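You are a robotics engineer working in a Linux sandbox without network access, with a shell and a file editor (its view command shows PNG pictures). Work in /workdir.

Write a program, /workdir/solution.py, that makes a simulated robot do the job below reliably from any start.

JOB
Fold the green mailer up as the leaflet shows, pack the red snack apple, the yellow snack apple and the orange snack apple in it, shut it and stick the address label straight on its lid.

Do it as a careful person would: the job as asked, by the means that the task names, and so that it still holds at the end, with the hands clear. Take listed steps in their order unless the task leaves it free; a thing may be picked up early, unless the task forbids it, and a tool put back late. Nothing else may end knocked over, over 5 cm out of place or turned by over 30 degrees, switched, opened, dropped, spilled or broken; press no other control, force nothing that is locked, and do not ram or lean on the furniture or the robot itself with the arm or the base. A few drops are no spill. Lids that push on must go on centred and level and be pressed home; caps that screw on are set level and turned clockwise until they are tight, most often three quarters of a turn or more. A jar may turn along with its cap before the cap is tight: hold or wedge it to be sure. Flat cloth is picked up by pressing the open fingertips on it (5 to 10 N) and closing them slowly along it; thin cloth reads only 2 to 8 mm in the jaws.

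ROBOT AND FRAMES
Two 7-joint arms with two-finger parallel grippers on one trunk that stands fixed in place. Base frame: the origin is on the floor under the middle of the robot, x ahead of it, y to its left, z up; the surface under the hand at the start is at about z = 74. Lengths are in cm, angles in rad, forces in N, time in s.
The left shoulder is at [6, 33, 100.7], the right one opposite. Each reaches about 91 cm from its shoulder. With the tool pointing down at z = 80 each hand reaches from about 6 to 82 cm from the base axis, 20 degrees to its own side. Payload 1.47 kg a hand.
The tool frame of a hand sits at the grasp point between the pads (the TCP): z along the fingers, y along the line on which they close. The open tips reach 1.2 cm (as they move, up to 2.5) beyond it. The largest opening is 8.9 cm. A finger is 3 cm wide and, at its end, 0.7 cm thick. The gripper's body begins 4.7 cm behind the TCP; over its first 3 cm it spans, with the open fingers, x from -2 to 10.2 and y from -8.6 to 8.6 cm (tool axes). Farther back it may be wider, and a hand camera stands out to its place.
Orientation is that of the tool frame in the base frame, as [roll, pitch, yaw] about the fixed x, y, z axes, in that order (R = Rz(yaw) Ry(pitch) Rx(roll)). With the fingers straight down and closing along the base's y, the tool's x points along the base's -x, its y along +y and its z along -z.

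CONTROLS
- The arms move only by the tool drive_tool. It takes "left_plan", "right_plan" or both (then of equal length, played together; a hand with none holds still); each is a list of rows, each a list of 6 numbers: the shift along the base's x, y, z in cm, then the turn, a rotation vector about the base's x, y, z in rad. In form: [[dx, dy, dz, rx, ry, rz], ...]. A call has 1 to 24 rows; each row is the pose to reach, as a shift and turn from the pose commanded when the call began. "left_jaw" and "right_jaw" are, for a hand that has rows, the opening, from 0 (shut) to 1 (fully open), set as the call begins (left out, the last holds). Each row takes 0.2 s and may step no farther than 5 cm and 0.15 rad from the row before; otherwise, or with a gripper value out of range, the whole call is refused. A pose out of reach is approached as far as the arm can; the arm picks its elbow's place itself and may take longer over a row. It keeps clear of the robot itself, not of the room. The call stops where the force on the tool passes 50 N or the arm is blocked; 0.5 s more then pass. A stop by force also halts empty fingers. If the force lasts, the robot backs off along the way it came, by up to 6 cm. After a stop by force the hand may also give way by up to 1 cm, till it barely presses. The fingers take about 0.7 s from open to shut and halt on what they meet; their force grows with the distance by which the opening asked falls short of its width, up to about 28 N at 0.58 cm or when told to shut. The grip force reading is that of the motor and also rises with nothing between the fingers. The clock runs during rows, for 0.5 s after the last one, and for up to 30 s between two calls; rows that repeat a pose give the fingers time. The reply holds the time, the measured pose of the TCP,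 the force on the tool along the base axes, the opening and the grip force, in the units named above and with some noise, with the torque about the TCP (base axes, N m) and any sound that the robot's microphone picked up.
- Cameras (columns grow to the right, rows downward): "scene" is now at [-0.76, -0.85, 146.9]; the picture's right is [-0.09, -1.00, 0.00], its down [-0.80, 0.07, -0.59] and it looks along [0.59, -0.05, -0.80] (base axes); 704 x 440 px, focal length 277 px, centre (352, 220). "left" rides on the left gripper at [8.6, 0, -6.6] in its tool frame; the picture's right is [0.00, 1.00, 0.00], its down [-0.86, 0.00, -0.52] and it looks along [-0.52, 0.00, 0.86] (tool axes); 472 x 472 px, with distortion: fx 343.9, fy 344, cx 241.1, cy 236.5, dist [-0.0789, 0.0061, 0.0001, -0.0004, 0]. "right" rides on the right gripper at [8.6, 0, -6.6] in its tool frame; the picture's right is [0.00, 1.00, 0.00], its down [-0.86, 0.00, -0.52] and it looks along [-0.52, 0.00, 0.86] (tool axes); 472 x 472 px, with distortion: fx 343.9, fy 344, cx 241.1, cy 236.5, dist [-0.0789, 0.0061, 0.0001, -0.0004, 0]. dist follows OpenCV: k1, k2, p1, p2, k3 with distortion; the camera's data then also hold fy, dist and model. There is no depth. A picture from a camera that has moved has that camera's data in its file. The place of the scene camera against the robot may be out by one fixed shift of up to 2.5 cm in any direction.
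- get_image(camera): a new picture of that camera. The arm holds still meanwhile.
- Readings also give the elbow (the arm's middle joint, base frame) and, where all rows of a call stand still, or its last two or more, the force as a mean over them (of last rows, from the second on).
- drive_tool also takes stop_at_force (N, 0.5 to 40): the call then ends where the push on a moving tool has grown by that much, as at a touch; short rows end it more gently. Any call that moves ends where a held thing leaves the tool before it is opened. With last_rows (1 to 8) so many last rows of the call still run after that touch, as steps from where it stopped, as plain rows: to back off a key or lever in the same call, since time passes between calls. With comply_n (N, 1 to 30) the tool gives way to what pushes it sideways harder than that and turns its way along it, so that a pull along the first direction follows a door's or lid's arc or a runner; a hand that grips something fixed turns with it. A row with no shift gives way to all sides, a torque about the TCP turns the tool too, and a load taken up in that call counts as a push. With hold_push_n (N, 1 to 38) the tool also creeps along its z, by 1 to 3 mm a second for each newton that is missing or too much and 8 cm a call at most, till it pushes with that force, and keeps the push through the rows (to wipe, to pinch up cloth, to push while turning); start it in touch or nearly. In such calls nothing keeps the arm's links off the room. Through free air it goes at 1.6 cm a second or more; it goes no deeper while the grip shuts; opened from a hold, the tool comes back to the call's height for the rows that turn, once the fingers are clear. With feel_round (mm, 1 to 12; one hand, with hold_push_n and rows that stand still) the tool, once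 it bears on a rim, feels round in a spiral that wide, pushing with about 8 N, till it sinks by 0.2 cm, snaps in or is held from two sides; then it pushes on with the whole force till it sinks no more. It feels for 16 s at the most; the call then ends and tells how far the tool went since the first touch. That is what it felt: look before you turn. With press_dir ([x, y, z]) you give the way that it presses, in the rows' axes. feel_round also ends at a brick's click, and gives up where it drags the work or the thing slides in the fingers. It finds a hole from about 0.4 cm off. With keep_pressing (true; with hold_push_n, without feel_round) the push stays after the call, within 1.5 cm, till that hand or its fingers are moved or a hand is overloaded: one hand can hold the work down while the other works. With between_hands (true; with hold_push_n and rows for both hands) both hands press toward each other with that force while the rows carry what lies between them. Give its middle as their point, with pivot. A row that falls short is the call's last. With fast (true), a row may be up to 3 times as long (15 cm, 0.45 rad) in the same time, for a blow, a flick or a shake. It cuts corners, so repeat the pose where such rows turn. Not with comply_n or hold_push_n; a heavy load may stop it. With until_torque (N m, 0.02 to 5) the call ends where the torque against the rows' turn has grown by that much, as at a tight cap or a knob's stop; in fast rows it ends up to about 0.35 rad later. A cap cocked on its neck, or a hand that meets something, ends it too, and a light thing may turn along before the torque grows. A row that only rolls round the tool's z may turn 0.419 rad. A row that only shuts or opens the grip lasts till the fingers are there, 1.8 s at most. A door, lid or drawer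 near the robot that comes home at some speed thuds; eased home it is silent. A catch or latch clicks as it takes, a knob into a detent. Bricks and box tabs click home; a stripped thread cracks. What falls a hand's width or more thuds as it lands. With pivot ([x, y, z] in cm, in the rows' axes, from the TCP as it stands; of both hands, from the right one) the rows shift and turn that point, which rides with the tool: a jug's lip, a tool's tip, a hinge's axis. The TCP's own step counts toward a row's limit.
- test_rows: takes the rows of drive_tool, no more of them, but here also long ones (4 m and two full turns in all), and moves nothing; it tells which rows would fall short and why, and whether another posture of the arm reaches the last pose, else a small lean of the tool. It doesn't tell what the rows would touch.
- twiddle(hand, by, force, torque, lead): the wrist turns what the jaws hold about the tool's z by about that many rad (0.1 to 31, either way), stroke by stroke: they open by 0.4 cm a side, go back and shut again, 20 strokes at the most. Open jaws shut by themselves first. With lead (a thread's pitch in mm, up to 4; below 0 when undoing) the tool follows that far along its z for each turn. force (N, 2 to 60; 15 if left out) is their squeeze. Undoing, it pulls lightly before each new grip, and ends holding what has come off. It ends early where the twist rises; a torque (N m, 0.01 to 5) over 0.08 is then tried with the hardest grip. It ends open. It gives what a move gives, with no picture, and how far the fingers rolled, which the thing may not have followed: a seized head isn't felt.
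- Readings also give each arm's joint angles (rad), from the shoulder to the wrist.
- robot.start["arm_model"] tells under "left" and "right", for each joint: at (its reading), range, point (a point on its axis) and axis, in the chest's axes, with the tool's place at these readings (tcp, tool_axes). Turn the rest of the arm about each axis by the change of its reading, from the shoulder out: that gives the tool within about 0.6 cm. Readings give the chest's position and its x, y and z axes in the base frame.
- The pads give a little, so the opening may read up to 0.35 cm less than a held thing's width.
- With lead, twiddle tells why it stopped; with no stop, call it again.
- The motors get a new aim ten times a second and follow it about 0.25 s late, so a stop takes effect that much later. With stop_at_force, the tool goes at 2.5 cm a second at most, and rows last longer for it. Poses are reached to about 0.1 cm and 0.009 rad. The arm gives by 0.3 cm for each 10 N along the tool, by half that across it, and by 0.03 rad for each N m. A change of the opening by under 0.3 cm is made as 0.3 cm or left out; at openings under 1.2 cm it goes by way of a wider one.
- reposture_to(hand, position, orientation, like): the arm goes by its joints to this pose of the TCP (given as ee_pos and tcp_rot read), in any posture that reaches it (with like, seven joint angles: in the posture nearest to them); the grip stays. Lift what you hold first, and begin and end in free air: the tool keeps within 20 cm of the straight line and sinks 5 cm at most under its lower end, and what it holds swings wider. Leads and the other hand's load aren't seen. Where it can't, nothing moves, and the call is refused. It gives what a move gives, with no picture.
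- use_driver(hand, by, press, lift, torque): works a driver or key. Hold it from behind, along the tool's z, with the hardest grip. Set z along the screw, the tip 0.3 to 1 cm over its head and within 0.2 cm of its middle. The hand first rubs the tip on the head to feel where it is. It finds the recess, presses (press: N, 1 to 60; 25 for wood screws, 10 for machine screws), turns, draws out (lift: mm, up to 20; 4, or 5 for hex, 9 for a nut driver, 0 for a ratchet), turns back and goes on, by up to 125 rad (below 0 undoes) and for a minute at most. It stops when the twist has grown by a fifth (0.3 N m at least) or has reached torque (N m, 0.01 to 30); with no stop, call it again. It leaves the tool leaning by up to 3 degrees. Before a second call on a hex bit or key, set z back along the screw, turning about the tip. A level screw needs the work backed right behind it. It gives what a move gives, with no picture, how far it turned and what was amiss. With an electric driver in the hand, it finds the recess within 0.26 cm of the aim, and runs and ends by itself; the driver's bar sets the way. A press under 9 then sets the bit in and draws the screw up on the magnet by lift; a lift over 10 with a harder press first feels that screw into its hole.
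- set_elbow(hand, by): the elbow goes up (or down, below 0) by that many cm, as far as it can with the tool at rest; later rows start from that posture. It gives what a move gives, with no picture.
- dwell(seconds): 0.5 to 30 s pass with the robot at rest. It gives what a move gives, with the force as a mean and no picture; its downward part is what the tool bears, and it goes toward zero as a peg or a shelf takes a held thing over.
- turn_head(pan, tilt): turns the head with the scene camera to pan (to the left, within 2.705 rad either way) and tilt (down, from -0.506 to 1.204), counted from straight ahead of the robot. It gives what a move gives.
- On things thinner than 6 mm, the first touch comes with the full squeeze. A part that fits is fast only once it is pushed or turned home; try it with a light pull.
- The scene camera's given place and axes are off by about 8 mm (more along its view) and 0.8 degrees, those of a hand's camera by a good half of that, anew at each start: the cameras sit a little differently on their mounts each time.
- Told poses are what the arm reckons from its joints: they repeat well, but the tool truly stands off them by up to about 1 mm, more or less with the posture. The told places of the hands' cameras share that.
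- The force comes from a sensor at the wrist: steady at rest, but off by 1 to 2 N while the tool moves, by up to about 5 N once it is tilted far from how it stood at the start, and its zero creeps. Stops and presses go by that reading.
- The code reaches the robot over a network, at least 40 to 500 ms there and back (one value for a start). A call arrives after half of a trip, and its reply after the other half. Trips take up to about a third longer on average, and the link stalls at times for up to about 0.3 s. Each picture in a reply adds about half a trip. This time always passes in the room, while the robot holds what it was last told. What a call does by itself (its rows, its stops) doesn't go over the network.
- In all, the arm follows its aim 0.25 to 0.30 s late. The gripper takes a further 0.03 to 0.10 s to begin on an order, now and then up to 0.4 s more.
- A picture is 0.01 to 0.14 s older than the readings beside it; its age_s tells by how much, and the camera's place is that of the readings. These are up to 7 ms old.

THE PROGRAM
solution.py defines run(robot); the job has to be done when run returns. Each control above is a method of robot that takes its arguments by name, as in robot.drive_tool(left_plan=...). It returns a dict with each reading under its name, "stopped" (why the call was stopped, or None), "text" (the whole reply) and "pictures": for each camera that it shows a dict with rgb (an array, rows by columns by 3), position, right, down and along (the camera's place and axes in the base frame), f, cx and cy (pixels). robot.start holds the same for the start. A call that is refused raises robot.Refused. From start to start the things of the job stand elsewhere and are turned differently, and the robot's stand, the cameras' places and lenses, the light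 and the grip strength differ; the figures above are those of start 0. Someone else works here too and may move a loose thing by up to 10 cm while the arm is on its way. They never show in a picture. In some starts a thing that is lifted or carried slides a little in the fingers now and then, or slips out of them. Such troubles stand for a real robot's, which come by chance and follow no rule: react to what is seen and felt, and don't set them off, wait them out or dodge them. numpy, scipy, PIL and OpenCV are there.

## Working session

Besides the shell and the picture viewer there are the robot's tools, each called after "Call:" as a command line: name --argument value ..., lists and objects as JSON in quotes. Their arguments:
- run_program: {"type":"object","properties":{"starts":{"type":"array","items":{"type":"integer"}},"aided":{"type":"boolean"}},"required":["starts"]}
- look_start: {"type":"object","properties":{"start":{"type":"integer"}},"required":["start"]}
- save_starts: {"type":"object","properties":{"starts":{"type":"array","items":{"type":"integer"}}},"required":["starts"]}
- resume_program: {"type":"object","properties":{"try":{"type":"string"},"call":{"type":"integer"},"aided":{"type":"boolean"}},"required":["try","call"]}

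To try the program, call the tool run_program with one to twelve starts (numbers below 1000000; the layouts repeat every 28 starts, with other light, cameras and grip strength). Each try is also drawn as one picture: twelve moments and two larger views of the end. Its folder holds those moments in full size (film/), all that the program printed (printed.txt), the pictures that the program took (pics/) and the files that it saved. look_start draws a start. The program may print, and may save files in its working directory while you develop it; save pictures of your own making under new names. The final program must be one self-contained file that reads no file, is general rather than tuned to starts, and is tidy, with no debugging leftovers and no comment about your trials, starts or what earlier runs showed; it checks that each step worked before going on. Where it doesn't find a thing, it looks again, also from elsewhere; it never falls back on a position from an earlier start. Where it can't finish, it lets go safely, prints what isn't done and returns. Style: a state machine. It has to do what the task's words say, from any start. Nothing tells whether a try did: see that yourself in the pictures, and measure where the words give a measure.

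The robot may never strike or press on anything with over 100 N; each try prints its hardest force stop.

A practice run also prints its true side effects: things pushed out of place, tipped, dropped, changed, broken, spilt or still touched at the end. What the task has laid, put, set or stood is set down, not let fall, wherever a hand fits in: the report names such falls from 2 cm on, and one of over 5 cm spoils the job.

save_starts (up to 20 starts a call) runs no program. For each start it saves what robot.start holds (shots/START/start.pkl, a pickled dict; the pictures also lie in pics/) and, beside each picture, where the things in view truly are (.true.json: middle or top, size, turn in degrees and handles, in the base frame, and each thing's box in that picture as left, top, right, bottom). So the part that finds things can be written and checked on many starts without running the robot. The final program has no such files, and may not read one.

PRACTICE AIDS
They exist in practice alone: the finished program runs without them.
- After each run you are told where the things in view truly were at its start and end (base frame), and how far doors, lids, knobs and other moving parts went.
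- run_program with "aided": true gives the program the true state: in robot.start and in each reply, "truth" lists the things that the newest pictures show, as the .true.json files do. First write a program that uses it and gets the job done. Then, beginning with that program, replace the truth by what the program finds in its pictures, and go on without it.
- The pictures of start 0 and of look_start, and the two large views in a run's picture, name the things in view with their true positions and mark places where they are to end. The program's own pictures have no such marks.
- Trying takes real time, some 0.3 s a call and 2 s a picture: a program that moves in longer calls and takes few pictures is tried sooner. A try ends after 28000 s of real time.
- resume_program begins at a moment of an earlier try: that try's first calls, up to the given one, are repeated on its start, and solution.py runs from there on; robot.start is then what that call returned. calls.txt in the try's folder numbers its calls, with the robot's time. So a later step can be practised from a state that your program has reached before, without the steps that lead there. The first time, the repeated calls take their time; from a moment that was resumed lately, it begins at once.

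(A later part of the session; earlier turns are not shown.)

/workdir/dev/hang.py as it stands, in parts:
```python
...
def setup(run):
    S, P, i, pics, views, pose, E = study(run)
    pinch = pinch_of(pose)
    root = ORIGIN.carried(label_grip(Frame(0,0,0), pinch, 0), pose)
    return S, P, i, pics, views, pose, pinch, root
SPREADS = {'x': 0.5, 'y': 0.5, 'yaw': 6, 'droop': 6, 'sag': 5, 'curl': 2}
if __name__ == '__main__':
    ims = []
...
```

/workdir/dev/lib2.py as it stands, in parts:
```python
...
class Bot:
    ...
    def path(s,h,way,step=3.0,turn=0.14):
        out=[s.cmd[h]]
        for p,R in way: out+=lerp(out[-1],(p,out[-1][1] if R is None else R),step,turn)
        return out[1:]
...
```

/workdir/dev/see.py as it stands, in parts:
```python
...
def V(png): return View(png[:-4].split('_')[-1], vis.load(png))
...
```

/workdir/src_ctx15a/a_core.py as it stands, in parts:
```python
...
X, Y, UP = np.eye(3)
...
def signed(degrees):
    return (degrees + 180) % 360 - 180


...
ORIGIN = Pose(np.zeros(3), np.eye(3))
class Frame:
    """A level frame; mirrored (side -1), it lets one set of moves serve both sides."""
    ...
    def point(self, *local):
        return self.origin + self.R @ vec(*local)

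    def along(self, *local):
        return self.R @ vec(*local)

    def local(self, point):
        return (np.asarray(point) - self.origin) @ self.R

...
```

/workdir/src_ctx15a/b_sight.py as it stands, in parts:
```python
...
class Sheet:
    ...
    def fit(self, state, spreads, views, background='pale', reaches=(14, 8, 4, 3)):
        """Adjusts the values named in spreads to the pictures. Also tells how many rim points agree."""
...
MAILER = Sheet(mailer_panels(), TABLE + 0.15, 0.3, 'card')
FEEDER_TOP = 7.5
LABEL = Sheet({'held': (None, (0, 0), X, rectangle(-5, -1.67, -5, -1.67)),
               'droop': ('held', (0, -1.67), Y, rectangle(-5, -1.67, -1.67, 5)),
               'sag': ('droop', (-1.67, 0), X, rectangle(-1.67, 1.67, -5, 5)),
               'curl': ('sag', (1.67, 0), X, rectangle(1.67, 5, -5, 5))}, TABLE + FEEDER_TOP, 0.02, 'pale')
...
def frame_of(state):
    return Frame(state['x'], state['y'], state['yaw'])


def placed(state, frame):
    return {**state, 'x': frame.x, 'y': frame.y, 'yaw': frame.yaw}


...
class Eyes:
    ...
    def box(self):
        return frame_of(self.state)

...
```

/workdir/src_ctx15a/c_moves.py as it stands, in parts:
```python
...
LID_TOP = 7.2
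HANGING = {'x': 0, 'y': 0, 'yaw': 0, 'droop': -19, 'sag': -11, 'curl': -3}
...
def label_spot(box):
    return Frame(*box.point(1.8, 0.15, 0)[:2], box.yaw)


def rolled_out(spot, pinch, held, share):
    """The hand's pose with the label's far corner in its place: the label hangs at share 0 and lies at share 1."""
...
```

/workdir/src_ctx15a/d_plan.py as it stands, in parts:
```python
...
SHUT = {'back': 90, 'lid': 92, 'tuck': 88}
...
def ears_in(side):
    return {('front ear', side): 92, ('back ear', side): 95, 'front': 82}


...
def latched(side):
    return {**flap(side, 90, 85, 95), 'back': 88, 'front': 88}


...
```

```bash
cd /workdir && python3 dev/skew.py dev/m2.png runs/068_start212 runs/067_start186 runs/066_start* | cut -c1-120; cat > dev/hang2.py <<'EOF'
import sys; sys.argv=[sys.argv[0]]+sys.argv[1:]
src=open('dev/hang.py').read().replace("if __name__ == '__main__':","if False:")
exec(src)
for run in sys.argv[1:]:
    try:
        S, P, i, pics, views, pose, pinch, root = setup(run)
    except Exception as e:
        print(run, 'x', e); continue
    h = rolled_out(Frame(0,0,0), pinch, HANGING, 0)
    yaw = math.degrees(Rotation.from_matrix(pose.R @ h.R.T).as_rotvec()[2])
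    F = Frame(0,0,yaw); hover = rolled_out(F, pinch, HANGING, 0) + F.along(-1,-1.5,3.2)
    spot = Frame(*(pose.p-hover.p)[:2], yaw); box = Frame(*spot.point(-1.8,-0.15,0)[:2], yaw)
    st = dict(S); 
    for side in (1,-1): st.update({**ears_in(side), **latched(side), ('wing', side): 95})
    st.update({**SHUT}); st = placed(st, box)
    out=[]
    pairs=[(P[k],P[k+1]) for k in range(i-3,len(P)-1) if 'scene' in P[k] and 'right' in P[k+1]]
    for a,b in pairs:
        s2,c = MAILER.fit(st, {'x':1.5,'y':1.5,'yaw':4}, [V(a),V(b)])
        out.append('%s (%.2f %.2f %.1f n%d)'%(os.path.basename(a)[:3], s2['x'], s2['y'], s2['yaw'], c))
    print(run, tuple(pinch), 'box (%.2f %.2f %.1f)'%(box.x,box.y,box.yaw), *out)
EOF
python3 dev/hang2.py 068_start212 067_start186 068_start200 $(cd runs; ls -d 066_start*)
```

```text
068_start212 skew -4.7 deg size 11.1x11.1 back margin 1.29 to right end 3.9
067_start186 skew 0.3 deg size 10.1x10.1 back margin 0.83 to right end 3.9
066_start140 skew 0.1 deg size 10.2x10.3 back margin 0.79 to right end 3.8
066_start142 skew -2.2 deg size 10.1x10.0 back margin 1.06 to right end 4.0
066_start143 skew -2.0 deg size 10.3x10.2 back margin 1.02 to right end 4.2
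066_start148 skew -0.1 deg size 10.6x10.6 back margin 0.74 to right end 4.0
066_start149 skew -0.5 deg size 10.3x10.2 back margin 0.42 to right end 3.8
066_start150 skew 0.1 deg size 10.6x10.5 back margin 0.80 to right end 4.0
066_start154 skew -0.2 deg size 9.5x9.8 back margin 0.86 to right end 4.0
066_start155 skew -0.0 deg size 10.3x10.6 back margin 0.76 to right end 3.8
066_start158 skew -0.1 deg size 10.1x10.3 back margin 0.76 to right end 3.9
066_start161 skew -1.0 deg size 10.3x10.3 back margin 0.67 to right end 3.8
066_start164 skew 0.1 deg size 10.4x10.4 back margin 0.67 to right end 4.0
066_start166 skew -0.4 deg size 10.8x10.8 back margin 0.79 to right end 3.9
068_start212 (65, 1) box (45.36 -17.68 -100.7) 506 (45.31 -17.70 -100.8 n312) 516 (45.32 -17.68 -100.7 n176) 546 (45.35 -17.50 -101.0 n297) 578 (45.35 -17.48 -101.1 n296)
067_start186 (65, 1) box (44.70 -17.60 -99.1) 760 (44.74 -17.82 -99.1 n304) 770 (44.83 -17.76 -99.3 n201) 796 (44.75 -17.74 -99.1 n284) 828 (44.79 -17.64 -99.3 n274)
068_start200 (55, -1) box (47.88 -7.67 -101.1) 533 (47.93 -7.69 -101.3 n299) 543 (47.91 -7.66 -101.3 n234) 567 (47.86 -7.64 -101.9 n281) 600 (47.88 -7.62 -101.9 n284)
066_start140 (55, -1) box (47.50 -7.62 -100.5) 527 (47.42 -7.72 -100.9 n296) 537 (47.46 -7.69 -100.8 n219) 562 (47.38 -7.65 -100.6 n275) 594 (47.40 -7.61 -100.8 n256)
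066_start142 (55, -1) box (47.49 -7.82 -102.2) 529 (47.60 -7.71 -102.1 n281) 540 (47.59 -7.65 -102.4 n220) 564 (47.62 -7.63 -102.1 n282) 596 (47.57 -7.61 -102.6 n279)
066_start143 (55, -1) box (48.73 -8.06 -101.9) 526 (48.65 -8.16 -101.9 n288) 536 (48.67 -8.16 -101.9 n226) 561 (48.62 -8.00 -101.8 n270) 593 (48.65 -7.96 -102.0 n273)
066_start148 (45, -1) box (47.70 -1.77 -100.7) 542 (47.74 -1.85 -100.7 n295) 552 (47.78 -1.79 -100.9 n221) 577 (47.71 -1.68 -100.8 n269) 609 (47.68 -1.66 -101.0 n277)
066_start149 (55, -1) box (50.06 -6.29 -99.9) 538 (50.01 -6.30 -100.0 n265) 548 (50.05 -6.33 -100.2 n220) 572 (49.98 -6.23 -100.1 n249) 604 (50.03 -6.17 -100.4 n259)
066_start150 (55, -1) box (48.06 -7.98 -100.1) 548 (48.16 -8.01 -100.1 n266) 558 (48.14 -8.13 -100.4 n219) 583 (48.16 -8.02 -100.2 n246) 615 (48.16 -8.03 -100.5 n255)
066_start154 (65, 1) box (44.76 -17.63 -101.3) 524 (44.88 -17.64 -101.4 n299) 534 (44.84 -17.61 -101.6 n209) 560 (44.89 -17.61 -101.6 n294) 592 (44.85 -17.54 -101.8 n272)
066_start155 (55, -1) box (49.48 -5.86 -102.1) 562 (49.53 -5.89 -102.4 n259) 572 (49.48 -5.80 -102.4 n180) 596 (49.60 -5.82 -102.4 n246) 628 (49.50 -5.79 -102.5 n246)
066_start158 (55, -1) box (47.27 -11.84 -100.3) 702 (47.27 -11.85 -100.6 n293) 712 (47.28 -11.83 -100.5 n216) 736 (47.26 -11.82 -100.7 n273) 768 (47.29 -11.76 -100.8 n280)
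066_start161 (55, -1) box (47.95 -7.44 -100.7) 533 (47.84 -7.51 -100.7 n283) 543 (47.89 -7.40 -101.0 n210) 566 (47.82 -7.43 -101.0 n266) 598 (47.88 -7.33 -101.1 n249)
066_start164 (65, 1) box (45.35 -17.83 -100.1) 530 (45.32 -17.86 -100.1 n316) 540 (45.40 -17.84 -100.1 n209) 566 (45.31 -17.78 -99.9 n292) 598 (45.37 -17.70 -100.2 n286)
066_start166 (55, -1) box (47.71 -7.75 -101.2) 589 (47.68 -7.74 -101.3 n294) 599 (47.73 -7.72 -101.4 n215) 623 (47.65 -7.71 -101.2 n261) 655 (47.64 -7.63 -101.3 n260)
```

View /workdir/runs/068_start212/film/10_946s.png

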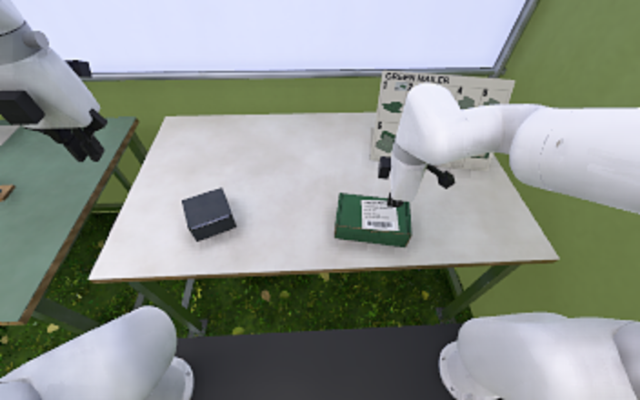

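```bash
cd /workdir && cat > dev/hang3.py <<'EOF'
import sys
src=open('dev/hang.py').read().replace("if __name__ == '__main__':","if False:")
exec(src)
from multiprocessing import Pool
def one(run):
    try:
        S, P, i, pics, views, pose, pinch, root = setup(run)
        held, count = LABEL.fit({**S, **HANGING, 'root': root}, SPREADS, views, 'card', (24, 14, 8, 4, 3))
        h = rolled_out(Frame(0,0,0), pinch, HANGING, 0)
        yaw = math.degrees(Rotation.from_matrix(pose.R @ h.R.T).as_rotvec()[2])
        F = Frame(0,0,yaw); hover = rolled_out(F, pinch, HANGING, 0) + F.along(-1,-1.5,3.2)
        spot = Frame(*(pose.p-hover.p)[:2], yaw); box = Frame(*spot.point(-1.8,-0.15,0)[:2], yaw)
        st = dict(S)
        for side in (1,-1): st.update({**ears_in(side), **latched(side), ('wing', side): 95})
        st.update({**SHUT}); st = placed(st, box)
        pairs=[(P[k],P[k+1]) for k in range(i+3,len(P)-1) if 'scene' in P[k] and 'right' in P[k+1]]
        out=[]
        for a,b in pairs[1:]:
            vs=[V(a),V(b)]
            s2,c = MAILER.fit(st, {'x':1.5,'y':1.5,'yaw':4}, vs)
            sp = label_spot(frame_of(s2))
            l,n = LABEL.fit(placed({**S,'root':ORIGIN+(LID_TOP-FEEDER_TOP)*UP}, sp), {'x':1,'y':1,'yaw':5}, vs, 'card')
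            d = sp.local(frame_of(l).origin)
            out.append('(%5.2f %5.2f %5.1f)'%(d[0],d[1],signed(l['yaw']-sp.yaw)))
        return ' '.join([run.ljust(13), str(tuple(pinch)).ljust(8), ' '.join('%6.2f'%held[k] for k in HANGING), *out])
    except Exception as e:
        return f'{run} x {e}'
with Pool(4) as p:
    for r in p.imap(one, sys.argv[1:]): print(r)
EOF
nproc; time OMP_NUM_THREADS=1 python3 dev/hang3.py $(cd runs; ls -d 06[4-8]_start*)
```

```text
2
064_start102  (45, -1)   0.00   0.10   0.49 -20.90  -9.08  -2.85
065_start102  (45, -1)  -0.00   0.02   0.21 -19.97 -10.35  -2.95
066_start140  (55, -1)  -0.04   0.06   0.89 -23.85 -10.96  -2.99 ( 0.15 -0.05  -0.5) ( 0.10  0.00   0.2)
066_start142  (55, -1)   0.16  -0.05   0.58 -23.37 -10.85  -2.97 (-0.15 -0.30   1.8) ( 0.08 -0.29   2.7)
066_start143  (55, -1)   0.08   0.08   0.35 -23.36 -11.00  -3.07 (-0.38 -0.28   1.7) (-0.12 -0.23   2.3)
066_start148  (45, -1)   0.00   0.11   1.03 -23.61 -10.82  -2.99 (-0.11  0.03  -0.3) ( 0.04  0.06   0.5)
066_start149  (55, -1)   0.01   0.35  -0.41 -21.07 -11.80  -3.17 (-0.05  0.28   0.2) ( 0.09  0.34   1.1)
066_start150  (55, -1)   0.15   0.22   0.41 -22.86 -11.78  -3.05 (-0.24 -0.01  -0.3) (-0.04  0.01   0.4)
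066_start154  (65, 1)    0.06   0.15   1.01 -23.95 -11.53  -3.07 (-0.15 -0.15  -0.4) (-0.02 -0.14   0.5)
066_start155  (55, -1)   0.17   0.03   0.27 -23.08 -11.12  -3.00 ( 0.21  0.04  -0.1) ( 0.15  0.01   0.1)
066_start158  (55, -1)  -0.24   0.03   0.50 -24.12 -10.94  -2.86 ( 0.00  0.01  -0.2) ( 0.05 -0.01   0.3)
066_start161  (55, -1)   0.23   0.17   1.02 -23.28 -11.16  -2.94 ( 0.25  0.06   0.9) ( 0.23  0.09   1.1)
066_start164  (65, 1)    0.01   0.02   0.80 -23.25 -10.13  -2.77 (-0.11  0.08  -0.5) (-0.04  0.11   0.2)
066_start166  (55, -1)   0.09  -0.10   0.34 -23.49 -10.58  -2.99 ( 0.14 -0.01   0.0) ( 0.20  0.01   0.6)
067_start169  (55, -1)   0.10   0.14   0.90 -23.15 -11.91  -3.08 ( 0.11  0.02   0.3) ( 0.12  0.06   0.6)
067_start170  (55, -1)  -0.00  -0.27   0.08 -23.08  -9.38  -2.70 ( 0.05  0.02   0.7) ( 0.02  0.02   0.8)
067_start173  (55, -1)   0.05   0.05   0.11 -22.43 -11.83  -3.19 (-0.08 -0.03  -0.0) ( 0.03 -0.01   0.6)
067_start176  (45, -1)   0.29   0.06   0.80 -24.41 -10.80  -2.84 ( 0.10  0.03   0.1) ( 0.12  0.07   0.0)
067_start177  (55, -1)  -0.42   0.15   1.00 -23.07 -11.81  -3.06 ( 0.17 -0.00  -0.4) ( 0.12  0.01  -0.3)
067_start180  (55, -1)   0.14  -0.04  -0.03 -22.93 -10.72  -3.01 (-0.33  0.08   0.2) (-0.02  0.12   1.0)
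067_start181  (55, -1)   0.05  -0.14  -0.25 -22.12 -10.32  -2.94 ( 0.10  0.06   0.5) ( 0.16  0.09   1.3)
067_start183  (45, -1)   0.00   0.00   0.00 -19.00 -11.00  -3.00 ( 0.00  0.00   0.0) ( 0.00  0.00   0.0) ( 0.00  0.00   0.0) ( 0.00  0.00   0.0) ( 0.00  0.00   0.0) ( 0.00  0.00   0.0) ( 0.00  0.00   0.0) ( 0.00  0.00   0.0) ( 0.00  0.00   0.0) ( 0.00  0.00   0.0) ( 0.00  0.00   0.0) ( 0.00  0.00   0.0) ( 0.00  0.00   0.0) ( 0.00  0.00   0.0) ( 0.00  0.00   0.0) ( 0.00  0.00   0.0) ( 0.00  0.00   0.0) ( 0.00  0.00   0.0) ( 0.00  0.00   0.0) ( 0.00  0.00   0.0) ( 0.00  0.00   0.0) ( 0.00  0.00   0.0) ( 0.00  0.00   0.0)
067_start186  (65, 1)    0.07   0.08   0.69 -24.32 -11.14  -2.84 (-0.02 -0.11  -0.5) (-0.01 -0.09  -0.2)
067_start188  (55, -1)   0.01  -0.06   0.80 -24.16 -11.54  -3.03 ( 0.04 -0.02  -0.4) ( 0.09  0.01   0.2)
067_start190  (55, -1)  -0.02   0.11   0.19 -22.97 -11.03  -2.97 (-0.10  0.05  -0.5) (-0.04  0.08   0.3)
067_start191  (55, -1)   0.11   0.03   0.92 -23.96 -10.70  -2.89 (-0.02 -0.01  -0.6) (-0.02  0.01  -0.3)
068_start197  (55, -1)  -0.02  -0.14  -0.04 -22.97  -9.62  -2.65 ( 0.22  0.14   0.3) ( 0.24  0.12   0.3)
068_start200  (55, -1)  -0.05  -0.06   0.49 -23.28 -11.13  -2.98 ( 0.18  0.01   0.9) ( 0.18  0.01   0.9)
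068_start202  (55, -1)   0.12  -0.11   1.12 -24.60 -11.47  -3.02 (-0.00  0.04   0.5) ( 0.02  0.04   0.6)
068_start203  (55, -1)   0.28  -0.03   0.33 -23.33 -10.46  -2.96 ( 0.07  0.00   0.2) ( 0.09 -0.01   0.2)
068_start207  (55, -1)  -0.02  -0.06   0.33 -24.26 -10.45  -2.86 ( 0.09  0.01   0.1) ( 0.09  0.02   0.2)
068_start211  (55, -1)  -0.07  -0.07   0.36 -21.35 -11.60  -3.06 ( 0.32  0.10   0.8) ( 0.32  0.09   0.7)
068_start212  (65, 1)    0.02  -0.04   0.26 -22.60 -10.31  -2.78 (-0.09 -0.53   4.9) (-0.07 -0.53   4.9)
068_start213  (55, -1)   0.00   0.13   0.36 -22.31  -9.75  -2.91 ( 0.10  0.20   0.7) ( 0.10  0.21   0.8)
068_start214  (55, -1)  -0.00  -0.24   0.14 -22.97  -9.85  -2.81 ( 0.06 -0.05  -0.0) ( 0.07 -0.04   0.0)
068_start215  (55, -1)   0.25  -0.03   0.52 -24.15 -11.40  -2.98 ( 0.04  0.00   0.2) ( 0.03  0.01   0.1)
068_start221  (55, -1)   0.15  -0.01   0.58 -25.40 -10.97  -2.80 ( 0.01 -0.11   0.9) ( 0.03 -0.11   0.9)
068_start223  (55, -1)   0.04   0.05   0.93 -24.50 -12.23  -3.05 ( 0.14 -0.06  -0.3) ( 0.14 -0.07  -0.4)
real	0m17.699s
user	0m32.096s
sys	0m0.843s
```

```bash
cd /workdir && ls runs/066_start142 runs/067_start186 | head -30
```

```text
runs/066_start142:
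calib.pkl
calls.txt
film
film.png
pics
printed.txt
solution.py

runs/067_start186:
calib.pkl
calls.txt
film
film.png
labels.pkl
log.txt
pics
printed.txt
snap_105_slide.txt
snap_211_slide.txt
snap_233_slide.txt
snap_256_slide.txt
snap_271_back_wall.txt
snap_296_front_wall.txt
snap_338_right_ears.txt
snap_361_left_ears.txt
snap_388_left_flap.txt
snap_415_left_latch.txt
snap_456_right_flap.txt
snap_486_right_latch.txt
```

```bash
cd /workdir && cat dev/lg.sh; for r in 067_start186 067_start181; do grep -n "stick\|smooth" runs/$r/log.txt | head; done; W=200 dev/lg.sh runs/067_start186/log.txt 'stick' 'smooth' | tail -42
```

```text
#!/bin/bash
# dev/lg.sh log 'from-regex' 'to-regex' : compact log view
sed -n "/$2/,/${3:-^END}/p" $1 | grep -vE " pic (scene|left|right)| dwell" | sed -E 's/ J\[[^]]*\] E\[[^]]*\]//g; s/ mm [0-9.]+ stray [0-9.]+ cpu [0-9.]+//; s/travel\/travel/tr/; s/the force on the tool changed by as much.*//; s/  +/ /g; s/\[ /[/g' | cut -c1-${W:-200}
837:== stick call 726 t=1415 apples []
843:  731 1422s stick/hover_label L [-1.31 -4.65 15.16] F[-2 -5  2] g0.03 J[0.2 0.4 0.6 2.4 2.6 1.  1.8] E[ 20  28 126]
844:  732 1422s pic scene stick/hanging_label/view
845:  733 1422s pic left stick/hanging_label/view
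847:  735 1425s pic right stick/hanging_label/view
849:  737 1428s pic right stick/hanging_label/view
851:  738 1428s pic scene stick/track/view
852:  739 1428s pic right stick/track/view
854:  740 1431s stick/lay_label L [-0.32 -2.95 13.42] F[-2 -4  2] g0.03 J[0.2 0.5 0.6 2.3 2.6 1.  1.7] E[ 23  27 125]
855:  741 1435s stick/lay_label L [-0.69 -3.78  9.15] F[-1 -3  1] g0.03 J[0.2 0.5 0.7 2.2 2.4 0.6 2.3] E[ 23  27 125]
565:== stick call 490 t=843 apples []
572:  496 852s stick/hover_label L [-1.1  -4.51 15.21] F[0 1 0] g0.04 J[-0.1  0.2  0.6  2.6  2.6  1.1 -1.3] E[ 17  31 128]
573:  497 852s pic scene stick/hanging_label/view
574:  498 852s pic left stick/hanging_label/view
576:  500 855s pic right stick/hanging_label/view
578:  502 857s pic right stick/hanging_label/view
580:  503 857s pic scene stick/track/view
581:  504 857s pic right stick/track/view
583:  505 860s stick/lay_label L [-0.02 -2.78 13.29] F[0 1 0] g0.04 J[-0.   0.4  0.6  2.5  2.6  1.1 -1.4] E[ 20  31 127]
584:  506 864s stick/lay_label L [-0.49 -3.48  8.97] F[0 0 0] g0.04 J[-0.   0.3  0.7  2.4  2.4  0.6 -0.9] E[ 19  30 127]
== stick call 726 t=1415 apples []
 727 1418s lookout/tr l [-30.58 -9.21 21.85] F[-1 -4 1] g0.03 R [18. -2.98 16.95] F[0 0 0] g0.0
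SEE 729 (44.74,-17.73,-99.0) | front=90 back=90 lid=92 tuck=88 Router=90 Rtop=85 Rinner=95 RfrontE=92 RbackE=95 Rwing=95 Louter=90 Ltop=85 Linner=95 LfrontE=92 LbackE=95 Lwing=95
 730 1421s hover_label/tr L [-1.32 -4.63 21.15] F[-1 -4 2] g0.03
 731 1422s stick/hover_label L [-1.31 -4.65 15.16] F[-2 -5 2] g0.03
 734 1425s hanging_label/tr l [-1.33 -4.65 15.17] F[-1 -4 2] g0.03 R [3.45 6.06 26.77] F[0 0 0] g0.0
 736 1428s hanging_label/tr l [-1.34 -4.65 15.17] F[-1 -4 2] g0.03 R [8.02 0.02 26.73] F[-1 1 1] g0.0
LABEL 737 75 {'x': -0.03, 'y': -0.05, 'yaw': 0.27, 'droop': -23.02, 'sag': -10.17, 'curl': -2.79} truth None None
SEE 739 (44.86,-17.69,-98.9) | front=90 back=90 lid=92 tuck=88 Router=90 Rtop=85 Rinner=95 RfrontE=92 RbackE=95 Rwing=95 Louter=90 Ltop=85 Linner=95 LfrontE=92 LbackE=95 Lwing=95
 740 1431s stick/lay_label L [-0.32 -2.95 13.42] F[-2 -4 2] g0.03
 741 1435s stick/lay_label L [-0.69 -3.78 9.15] F[-1 -3 1] g0.03
 742 1437s lay_label/tr R [5.08 3.31 12.16] F[0 0 0] g0.0
 743 1438s stick/lay_label/dab R [5.12 3.33 7.91] F[0 1 0] g0.0
 744 1440s stick/lay_label/dab R [5.12 3.34 7.18] F[0 0 1] g0.0 STOP stopped in row 5 (right hand): 
 745 1441s stick/lay_label/dab R [5.12 3.28 8.03] F[0 1 0] g0.0
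 746 1442s stick/lay_label/dab R [2.16 3.28 7.91] F[0 0 0] g0.0
 747 1444s stick/lay_label/dab R [2.17 3.28 7.16] F[0 0 1] g0.0 STOP stopped in row 5 (right hand): 
 748 1445s stick/lay_label/dab R [2.22 3.34 8.07] F[0 0 0] g0.0
 749 1446s stick/lay_label/dab R [5.16 0.33 7.84] F[0 0 0] g0.0
 750 1448s stick/lay_label/dab R [5.18 0.41 7.05] F[0 0 1] g0.0 STOP stopped in row 6 (right hand): 
 751 1449s stick/lay_label/dab R [5.2 0.33 7.94] F[0 0 0] g0.0
 752 1450s stick/lay_label R [3.71 1.23 8.33] F[0 0 0] g0.0
 753 1450s stick/lay_label/press R [3.77 1.19 7.92] F[0 0 1] g0.0
 754 1452s stick/lay_label/press R [3.77 1.23 7.29] F[0 -1 3] g0.0
 755 1453s lay_label/press/bear R [3.76 1.22 7.28] F[1 0 4] g0.0
 756 1454s lay_label/press/bear R [3.76 1.23 7.28] F[1 -3 7] g0.0
 757 1455s stick/lay_label/grip L [-0.64 -3.76 9.14] F[-1 -3 1] g1.6 r [3.76 1.24 7.28] F[1 -3 7] g0.0
 758 1457s stick/lay_label L [-2.59 -6.28 10.32] F[-1 -4 1] g1.6 r [3.69 1.3 7.28] F[-1 -1 7] g0.0
 759 1459s stick/lay_label L [-12.55 -9.19 22.29] F[-1 -4 1] g1.6 r [3.69 1.3 7.28] F[-1 -1 7] g0.0
 760 1461s stick/lay_label R [9.75 1.19 15.92] F[0 0 0] g0.0
== smooth call 760 t=1461 apples []
```

```bash
cd /workdir && for r in runs/067_start* runs/06[345]_start* runs/05[1-9]_start* runs/06[012]_start*; do [ -f $r/log.txt ] && grep -q "lay_label/press" $r/log.txt && echo "$(basename $r): $(grep -A2 'stick/lay_label/grip' $r/log.txt | sed -E 's/ J\[[^]]*\] E\[[^]]*\]//g; s/  +/ /g' | sed -E 's/.* L \[[^]]*\] (F\[[^]]*\]).* r (\[[^]]*\]) (F\[[^]]*\]).*/L\1 r\2\3/' | head -2 | tr '\n' '|')"; done | head -50; cat dev/labs.py | head -30
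```

```text
067_start169:  531 982s stick/lay_label/grip L [-0.66 -3.71 8.95] F[0 0 0] g1.6| 532 983s stick/lay_label L [-2.7 -6.28 10.19] F[1 0 0] g1.6|
067_start170:  537 959s stick/lay_label/grip L [-0.68 -3.4 8.78] F[1 0 0] g1.6| 538 961s stick/lay_label L [-2.68 -5.85 9.98] F[1 0 0] g1.6|
067_start173:  531 1058s stick/lay_label/grip L [-0.6 -3.71 8.91] F[0 0 0] g1.6| 532 1060s stick/lay_label L [-2.58 -6.19 10.12] F[0 0 0] g1.6|
067_start176: LF[0 1 0] r[3.86 1.31 7.24]F[2 0 6]|LF[0 1 0] r[3.86 1.31 7.24]F[2 0 5]|
067_start177: LF[-1 -1 0] r[3.68 1.35 7.25]F[ 1 -2 6]|LF[-1 -1 0] r[3.63 1.37 7.27]F[ 0 -1 6]|
067_start180:  518 896s stick/lay_label/grip L [-0.78 -3.53 8.92] F[-1 -1 0] g1.61| 519 897s stick/lay_label L [-2.76 -6.07 10.08] F[-1 -1 0] g1.61|
067_start181:  520 879s stick/lay_label/grip L [-0.45 -3.5 9.01] F[0 1 0] g1.6| 521 881s stick/lay_label L [-2.44 -5.93 10.16] F[0 1 0] g1.6|
067_start186: LF[-1 -3 1] r[3.76 1.24 7.28]F[ 1 -3 7]|LF[-1 -4 1] r[3.69 1.3 7.28]F[-1 -1 7]|
067_start188:  535 951s stick/lay_label/grip L [-0.57 -3.49 8.93] F[0 0 2] g1.58| 536 952s stick/lay_label L [-2.61 -6.06 10.1 ] F[0 0 2] g1.58|
067_start190: LF[-1 -1 0] r[3.66 1.38 7.27]F[ 1 -2 7]|LF[-1 0 0] r[3.59 1.43 7.29]F[ 1 -2 6]|
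067_start191: LF[-1 -1 3] r[3.66 1.31 7.28]F[ 2 -1 7]|LF[ 0 -1 3] r[3.62 1.33 7.29]F[ 1 -1 7]|
051_start32:  517 926s stick/lay_label/grip L [-0.71 -3.45 8.98] F[0 1 0] g1.61| 518 927s stick/lay_label L [-2.72 -5.97 10.17] F[0 0 0] g1.61|
051_start33:  571 1075s stick/lay_label/grip L [-0.66 -3.39 8.82] F[0 0 0] g1.61|LF[ 1 0 -1] r[3.56 1.45 7.27]F[0 0 4]|
051_start39: LF[0 1 1] r[3.67 1.24 7.25]F[ 2 -1 6]|LF[-1 1 1] r[3.66 1.24 7.26]F[ 2 -1 6]|
051_start41: LF[ 0 1 -1] r[3.57 1.36 7.24]F[ 1 -2 7]|LF[ 0 1 -1] r[3.53 1.35 7.25]F[ 1 -2 6]|
051_start44: LF[0 0 0] r[3.65 1.39 7.26]F[ 1 -1 5]|LF[0 0 0] r[3.65 1.39 7.26]F[ 1 -1 5]|
051_start45: LF[ 0 -1 0] r[3.69 1.38 7.24]F[ 2 -3 6]|LF[0 0 0] r[3.62 1.39 7.29]F[ 0 -2 6]|
051_start46: LF[2 0 0] r[3.8 1.27 7.29]F[ 1 -2 5]|LF[2 0 0] r[3.7 1.27 7.29]F[-1 -2 5]|
051_start48: LF[0 0 1] r[3.67 1.38 7.29]F[ 1 -1 6]|LF[0 0 0] r[3.61 1.38 7.29]F[ 0 -2 6]|
051_start49: LF[0 0 0] r[3.74 1.31 7.24]F[ 1 -1 6]|LF[ 1 0 -1] r[3.67 1.33 7.23]F[ 0 -1 6]|
051_start50: LF[ 2 1 -2] r[3.69 1.32 7.24]F[ 0 -1 4]|LF[ 2 1 -1] r[3.65 1.33 7.24]F[ 0 -1 4]|
051_start53: LF[ 0 -1 0] r[3.69 1.27 7.24]F[ 0 -1 4]| 518 933s stick/lay_label L [-2.77 -6.18 9.97] F[ 0 -1 0] g1.6|
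051_start54: LF[0 0 0] r[3.76 1.3 7.27]F[1 0 5]|LF[0 0 0] r[3.74 1.29 7.27]F[1 0 5]|
053_start28: LF[1 0 0] r[3.79 1.5 7.25]F[ 1 -1 5]|LF[1 0 0] r[3.69 1.47 7.26]F[-1 0 4]|
053_start29: LF[0 1 0] r[3.77 1.42 7.27]F[ 1 -1 5]|LF[0 1 0] r[3.72 1.42 7.27]F[0 0 5]|
053_start31: LF[ 0 0 -1] r[3.69 1.36 7.24]F[ 2 -1 4]|LF[ 0 0 -1] r[3.67 1.37 7.24]F[ 1 -1 4]|
053_start38: LF[ 0 -1 0] r[3.64 1.48 7.18]F[ 1 -4 7]|LF[-1 -1 0] r[3.56 1.56 7.18]F[-1 -2 6]|
053_start40: LF[ 0 -1 1] r[3.71 1.34 7.22]F[ 1 -1 4]| 542 1155s stick/lay_label L [-2.68 -5.87 10.08] F[0 0 1] g1.6|
053_start42: LF[ 0 0 -1] r[3.78 1.32 7.28]F[ 1 -2 4]|LF[ 0 0 -1] r[3.76 1.33 7.29]F[ 1 -2 5]|
053_start51: LF[-2 0 1] r[3.82 1.31 7.24]F[1 0 5]|LF[-2 0 1] r[3.68 1.25 7.24]F[-1 0 6]|
053_start55: LF[ 1 1 -1] r[3.67 1.26 7.31]F[-1 -2 4]|LF[ 1 1 -1] r[3.69 1.27 7.29]F[-1 -2 4]|
060_start102: LF[2 1 1] r[3.72 1.38 7.25]F[ 1 -2 6]|LF[3 1 1] r[3.68 1.42 7.26]F[-1 0 5]|
060_start57: LF[ 0 0 -1] r[3.74 1.29 7.23]F[ 1 -1 6]|LF[0 0 0] r[3.71 1.31 7.24]F[0 0 5]|
060_start62: LF[0 0 0] r[3.76 1.37 7.18]F[ 1 -2 5]|LF[0 0 0] r[3.67 1.4 7.19]F[ 0 -1 5]|
060_start63: LF[ 1 1 -1] r[3.79 1.26 7.24]F[ 1 -1 5]|LF[ 1 0 -1] r[3.77 1.26 7.24]F[ 1 -1 5]|
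060_start64: LF[0 1 1] r[3.71 1.3 7.25]F[ 2 -2 6]|LF[0 1 1] r[3.68 1.29 7.25]F[ 1 -1 7]|
060_start70: LF[-1 0 0] r[3.74 1.3 7.26]F[ 1 -2 5]|LF[-1 1 1] r[3.72 1.31 7.26]F[ 0 -2 4]|
060_start71:  543 970s stick/lay_label/grip L [-0.73 -3.41 8.99] F[ 1 -1 -1] g1.6| 544 972s stick/lay_label L [-2.74 -5.94 10.2 ] F[ 1 -1 -1] g1.6|
060_start75: LF[0 1 0] r[3.7 1.34 7.29]F[ 0 -2 7]|LF[0 1 0] r[3.64 1.37 7.3 ]F[-1 -1 7]|
060_start79: LF[0 0 1] r[3.68 1.32 7.28]F[ 1 -3 7]|LF[0 0 1] r[3.68 1.34 7.28]F[ 0 -2 6]|
060_start80: LF[ 0 -1 -1] r[3.81 1.35 7.24]F[ 1 -1 6]|LF[ 0 -1 -1] r[3.75 1.35 7.27]F[ 1 -2 7]|
import sys, re, math
for d in sys.argv[1:]:
    L = [l for l in open(d + '/log.txt') if l.startswith('LABEL')]
    if not L: print(d, 'no label'); continue
    m = re.search(r'truth \((.*?)\) \((.*?)\)', L[-1])
    if not m: print(d, L[-1][:120]); continue
    l, b = (eval(g) for g in m.groups()); c, s = math.cos(math.radians(b[3])), math.sin(math.radians(b[3])); dx, dy = l[0] - b[0], l[1] - b[1]
    print(d[5:], f'X {dx*c+dy*s:.2f} Y {-dx*s+dy*c:.2f} z {l[2]} yaw {(l[3]-b[3]+180)%360-180:.0f} tilt {l[4]} n', L[-1].split()[2], '| held', re.search(r'\{.*\}', L[-2])[0].replace("'", ''))
```

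```bash
cd /workdir && for s in 200 203 211 214; do echo "== $s"; cat runs/068_start$s/printed.txt | cut -c1-330; done; sed -n 1,215p src/c_moves.py
```

```text
== 200
left flap: stopped in row 5 (left hand): the force on the tool passed its limit at 50 N (the readings are from after the stop); the commanded pose is now the measured one
The mailer is folded, packed, shut and labelled.
== 203
front wall: stopped in row 10 (right hand): the force on the tool passed its limit at 50 N (the readings are from after the stop); the commanded pose is now the measured one
The mailer is folded, packed, shut and labelled.
== 211
slide: the blank did not follow the fingers
The mailer is folded, packed, shut and labelled.
== 214
slide: there is no room to turn the blank
slide: stopped in row 5 (right hand): the force on the tool passed its limit at 50 N (the readings are from after the stop); the commanded pose is now the measured one
slide: stopped in row 9 (right hand): the force on the tool passed its limit at 50 N (the readings are from after the stop); the commanded pose is now the measured one
slide: the blank did not follow the fingers
The mailer is folded, packed, shut and labelled.


# ---------------------------------------------------------------- the moves
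# They are written for the right hand in the mailer's frame, and mirrored for the left.

FRONT_HINGE, BACK_HINGE, LID_HINGE = vec(0, -5.9, 0.15), vec(0, 5.9, 0.15), vec(0, 5.9, 7.03)
WALL, LID = 6.88, 11.49


def ray(degrees, end=1):
    """The direction of the back wall, or of the front wall (end -1), raised by that angle."""
    return vec(0, end * cos(degrees), sin(degrees))


def lid_axes(opening):
    """The directions along the lid from its hinge and out of its top."""
    return ray(opening, -1), ray(opening + 90, -1)


def lookout(hand, box):
    """Beside the box and above it, with the camera on it."""
    hand.travel(box.side(hand.side).tip((18, -3, 17), -UP, X), gap=0)


def look_inside(hand, box):
    hand.travel(box.side(hand.side).tip((3, -4.5, 17), -UP, X), gap=0)


# The flat blank slides between two shut fingers set into opposite notches of its outline.

NOTCHES = {'wing': (vec(12.9, 13.2), vec(2.4, 0.6)),
           'tuck': (vec(10.3, 25.05), vec(1.3, 1.0)),
           'flap': (vec(17.1, -6.75), vec(1.3, -1.3))}
CAGES = [(('wing', 1), ('wing', -1)), (('tuck', 1), ('flap', -1)), (('tuck', -1), ('flap', 1))]
Finger = collections.namedtuple('Finger', 'arm notch side camera')


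def in_notch(finger, blank, out=0.0, height=0.0):
    """A finger's pose at its notch. An arm at full stretch leans it."""
    F, (seat, way_out) = blank.side(finger.side), NOTCHES[finger.notch]
    away = (F.point(*seat, 0) - finger.arm.shoulder)[:2]
    lean = np.clip((norm(away) - 68) / 0.42, 0, 14) * (finger.notch == 'wing') * (unit(away) @ F.R[:2, 1] > 0.7)
    return F.tip((*(seat + out * way_out), height + 0.05 + 0.7 * sin(lean)), (0, sin(lean), -cos(lean)),
                 finger.camera * X)


def together(bot, fingers, way, step=3.0, **options):
    """Moves both fingers through a list of (blank, out, height)."""
    return bot.play({finger.arm: finger.arm.line(*[in_notch(finger, *place) for place in way], step=step)
                     for finger in fingers}, **options)


def poise_at_notches(bot, fingers, blank):
    bot.travel({finger.arm: finger.arm.free_route(in_notch(finger, blank, 0.8, 9), gap=0) for finger in fingers}, 0)


def steer_blank(bot, fingers, way):
    together(bot, fingers, [(way[0], 0.8, 2)])
    if together(bot, fingers, [(way[0], 0.8, 0.15)], step=0.4, stop_at_force=8):
        raise Trouble('a finger met something beside the blank')
    together(bot, fingers, [(way[0], 0.7, -0.4), (way[0], 0, -0.4)], step=0.4)
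    together(bot, fingers, [(frame, 0, -0.4) for frame in way[1:]], step=5)
    together(bot, fingers, [(way[-1], 0.2, -0.1), (way[-1], 0.8, 0.1)], step=0.7)
    together(bot, fingers, [(way[-1], 0.8, 9)])


# The back wall: tipping the blank over the table's edge lifts its far end for a finger to get under.

def under_tuck(F, angle, gap, x=6.0, radius=22.0):
    tilt, lean = np.interp(angle, (6, 30, 80, 120), (25, 0, 0, -30)), np.interp(angle, (20, 85), (-15, 25))
    along, normal = ray(min(angle, 100)), ray(min(angle, 100) + 90)
    fingers = (-X * cos(lean) - along * sin(lean)) * cos(tilt) - normal * sin(tilt)
    point = BACK_HINGE + x * X + (radius + (x - 6) * sin(lean)) * ray(angle) - 0.15 * normal
    return F.tip(point, fingers, along, gap, -normal)


def poise_at_tuck(hand, helper, blank):
    F = blank.side(hand.side)
    hand.travel(under_tuck(F, 6, OPEN, 14) + 12 * UP, gap=OPEN)
    helper.travel(F.tip((-7, -13.3, 8), -UP, -Y), gap=0)


def get_under_tuck(hand, helper, blank, overhang):
    F = blank.side(hand.side)
    hand.move(under_tuck(F, 6, OPEN, 14))
    helper.move(F.tip((-7, -13.3, 0.6), -UP, -Y))
    helper.move(F.tip((-7, -13.3, 0.3 - (overhang - 0.8) * sin(15.5)), -UP, -Y), step=0.3)
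    hand.move(under_tuck(F, 6, OPEN))
    helper.move(F.tip((-7, -13.3, 1.5), -UP, -Y), step=0.5)
    helper.move(F.tip((-7, -13.3, 4), -UP, -Y))


def sweep_back_wall(hand, helper, blank):
    F = blank.side(hand.side)
    pin = F.touch((-8, -3, 0.3), UP, (0, 0.6, -0.79), -Y)
    helper.travel(pin + 3 * UP)
    helper.press(pin, 17)
    hand.move(*[under_tuck(F, angle, OPEN) for angle in range(10, 41, 5)])
    hand.move(*[under_tuck(F, angle, 5) for angle in range(45, 130, 4)], gap=5)
    hand.move(*[under_tuck(F, angle, 5) for angle in range(124, 60, -7)], under_tuck(F, 58, 5, 13, 25),
              under_tuck(F, 62, 5, 20, 25))
    helper.move(pin + 3 * UP, pin + F.along(-4, 0, 10))


# The front wall overhangs the table's edge. It is folded nearly flat, as it springs back by half.

def pin_base(helper, blank, y, force=19):
    F = blank.side(helper.side)
    pin = F.touch((0, y, 0.3), UP, (-0.8, 0, -1), X)
    if helper.aim and norm(helper.aim.p - pin.p) < 5:
        helper.move(helper.aim + 1.5 * UP)
    else:
        helper.travel(pin + 9 * UP, F.point(16, 2, 20), gap=0)
    helper.press(pin, force)


def on_front_wall(angle):
    return FRONT_HINGE + 3.2 * X + 5.4 * ray(angle, -1) + 0.15 * ray(angle - 90, -1)


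def raise_front_wall(hand, blank):
    F, fingers = blank.side(hand.side), vec(0, sin(18), -cos(18))

    def ramp(*point):
        return F.tip(vec(*point) - 1.5 * axes(fingers, Y)[:, 0], fingers, Y)

    hand.travel(ramp(3.2, -13.5, 9), gap=0)
    hand.raise_elbow()
    hand.move(ramp(3.2, -13.5, -3), ramp(3.2, -12.55, -3))
    hand.move(ramp(3.2, -11.4, 0.6), ramp(3.2, -10, 3), *[ramp(*on_front_wall(angle)) for angle in range(55, 110, 6)],
              step=0.7)
    hand.move(*[ramp(*on_front_wall(angle)) for angle in (95, 75, 55)], ramp(3.2, -12.5, 6.5), step=1.5)


def over_front_wall(F, angle):
    return F.touch(on_front_wall(angle) - 0.7 * Y, UP, (-0.55, 0, -1), X)


def poise_at_front_wall(hand, blank):
    hand.travel(over_front_wall(blank.side(hand.side), 50) + blank.along(0, -3.5, 4), gap=0)


def fold_front_wall(hand, helper, blank, force):
    F = blank.side(hand.side)
    over, idle = functools.partial(over_front_wall, F), hand.force[2]
    hand.move(over(50) + F.along(0, -3, 0), *[over(angle) for angle in (*range(50, 171, 5), 173)], step=1)
    hand.bear(idle + force)
    hand.move(*[over(angle) for angle in range(166, 59, -10)], over(55) + F.along(0, -1, 6), step=1.5)
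    helper.move(helper.aim + 3 * UP, helper.aim + F.along(-6, -2, 12), helper.aim + F.along(-16, -5, 16))


# From now on one hand holds the mailer by a corner of its lid while the other works.

def lid_grip(hand, box, back, lid):
    along = ray(back + lid)
    return box.side(hand.side).tip(BACK_HINGE + WALL * ray(back) + 7 * X + 9.9 * along,
                                   -X * sin(72) - along * cos(72), along)


def way_to_lid(hand, box, back, lid):
    grip = lid_grip(hand, box, back, lid)
    return [grip.back(11) + 2 * UP, grip.back(7), grip]


def poise_at_lid(hand, box, back, lid):
    hand.travel(way_to_lid(hand, box, back, lid)[0], gap=7)


def grip_lid(hand, box, back, lid):
    hand.move(*way_to_lid(hand, box, back, lid)[1:])
    hand.grip(0)


def tow(hand, box, distance):
    """Drags the mailer toward its front with a finger on the base, just behind the front wall."""
    pin = box.side(hand.side).tip((0, -2.8, 0.45), (0, -0.1, -1), -Y)
    hand.travel(pin + 10 * UP, gap=0)
    hand.press(pin, 4)
    hand.move(hand.aim + box.along(0, -distance, 0), step=0.7)
    hand.move(hand.aim + box.along(0, 0.3, 0.6), hand.aim + box.along(0, 1.5, 2), hand.aim + box.along(0, 1.5, 11))


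def leave_lid(hand):
    hand.grip(4)
    hand.move(hand.aim.back(9), hand.aim.back(13) + 3 * UP)


def stand_back_wall(holder, box, back, lid):
    """Brings the back wall upright, presses the base down and keeps the lid out of the side flap's way."""
    idle = holder.force[2]
    holder.move(*[lid_grip(holder, box, back + share * (89 - back), lid + share * (8 - lid))
                  for share in np.linspace(0, 1, 7)[1:]], step=1.5)
    holder.bear(idle + 10)
    hinge = box.point(*(BACK_HINGE + WALL * ray(89)))
    holder.move(holder.aim.turned(hinge, rot(box.along(1, 0, 0), -6)), turn=0.04)


def low(F, *point):
    """The shut fingers reaching in from the side."""
    return F.tip(point, (-sin(53), 0.12, -cos(53)), -Y)


def on_flap(F, hinge, along, outward, fingers, off):
    """The side of the shut fingertips against the outer face of a panel."""
    R = axes(fingers, -Y)
    half = 1.5 * abs(R[:, 0] @ outward) + 0.7 * abs(R[:, 1] @ outward)
    return F.tip(hinge + along + (0.15 + half + off) * outward, fingers, -Y)


def on_ear(F, end, wall, ear, off=0.0):
    normal = ray(wall + 90, end)
    rise = np.interp(ear, (0, 45), (3.2, 3.8)) if end > 0 else 2.0
    skew = 0.0 if end > 0 else np.interp(ear, (40, 130), (0, -0.15))
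    return on_flap(F, vec(10, 5.9 * end, 0.15) + rise * ray(wall, end), 3.8 * (X * cos(ear) + normal * sin(ear)),
                   X * sin(ear) - normal * cos(ear), vec(-sin(53), skew, -cos(53)), off)
```

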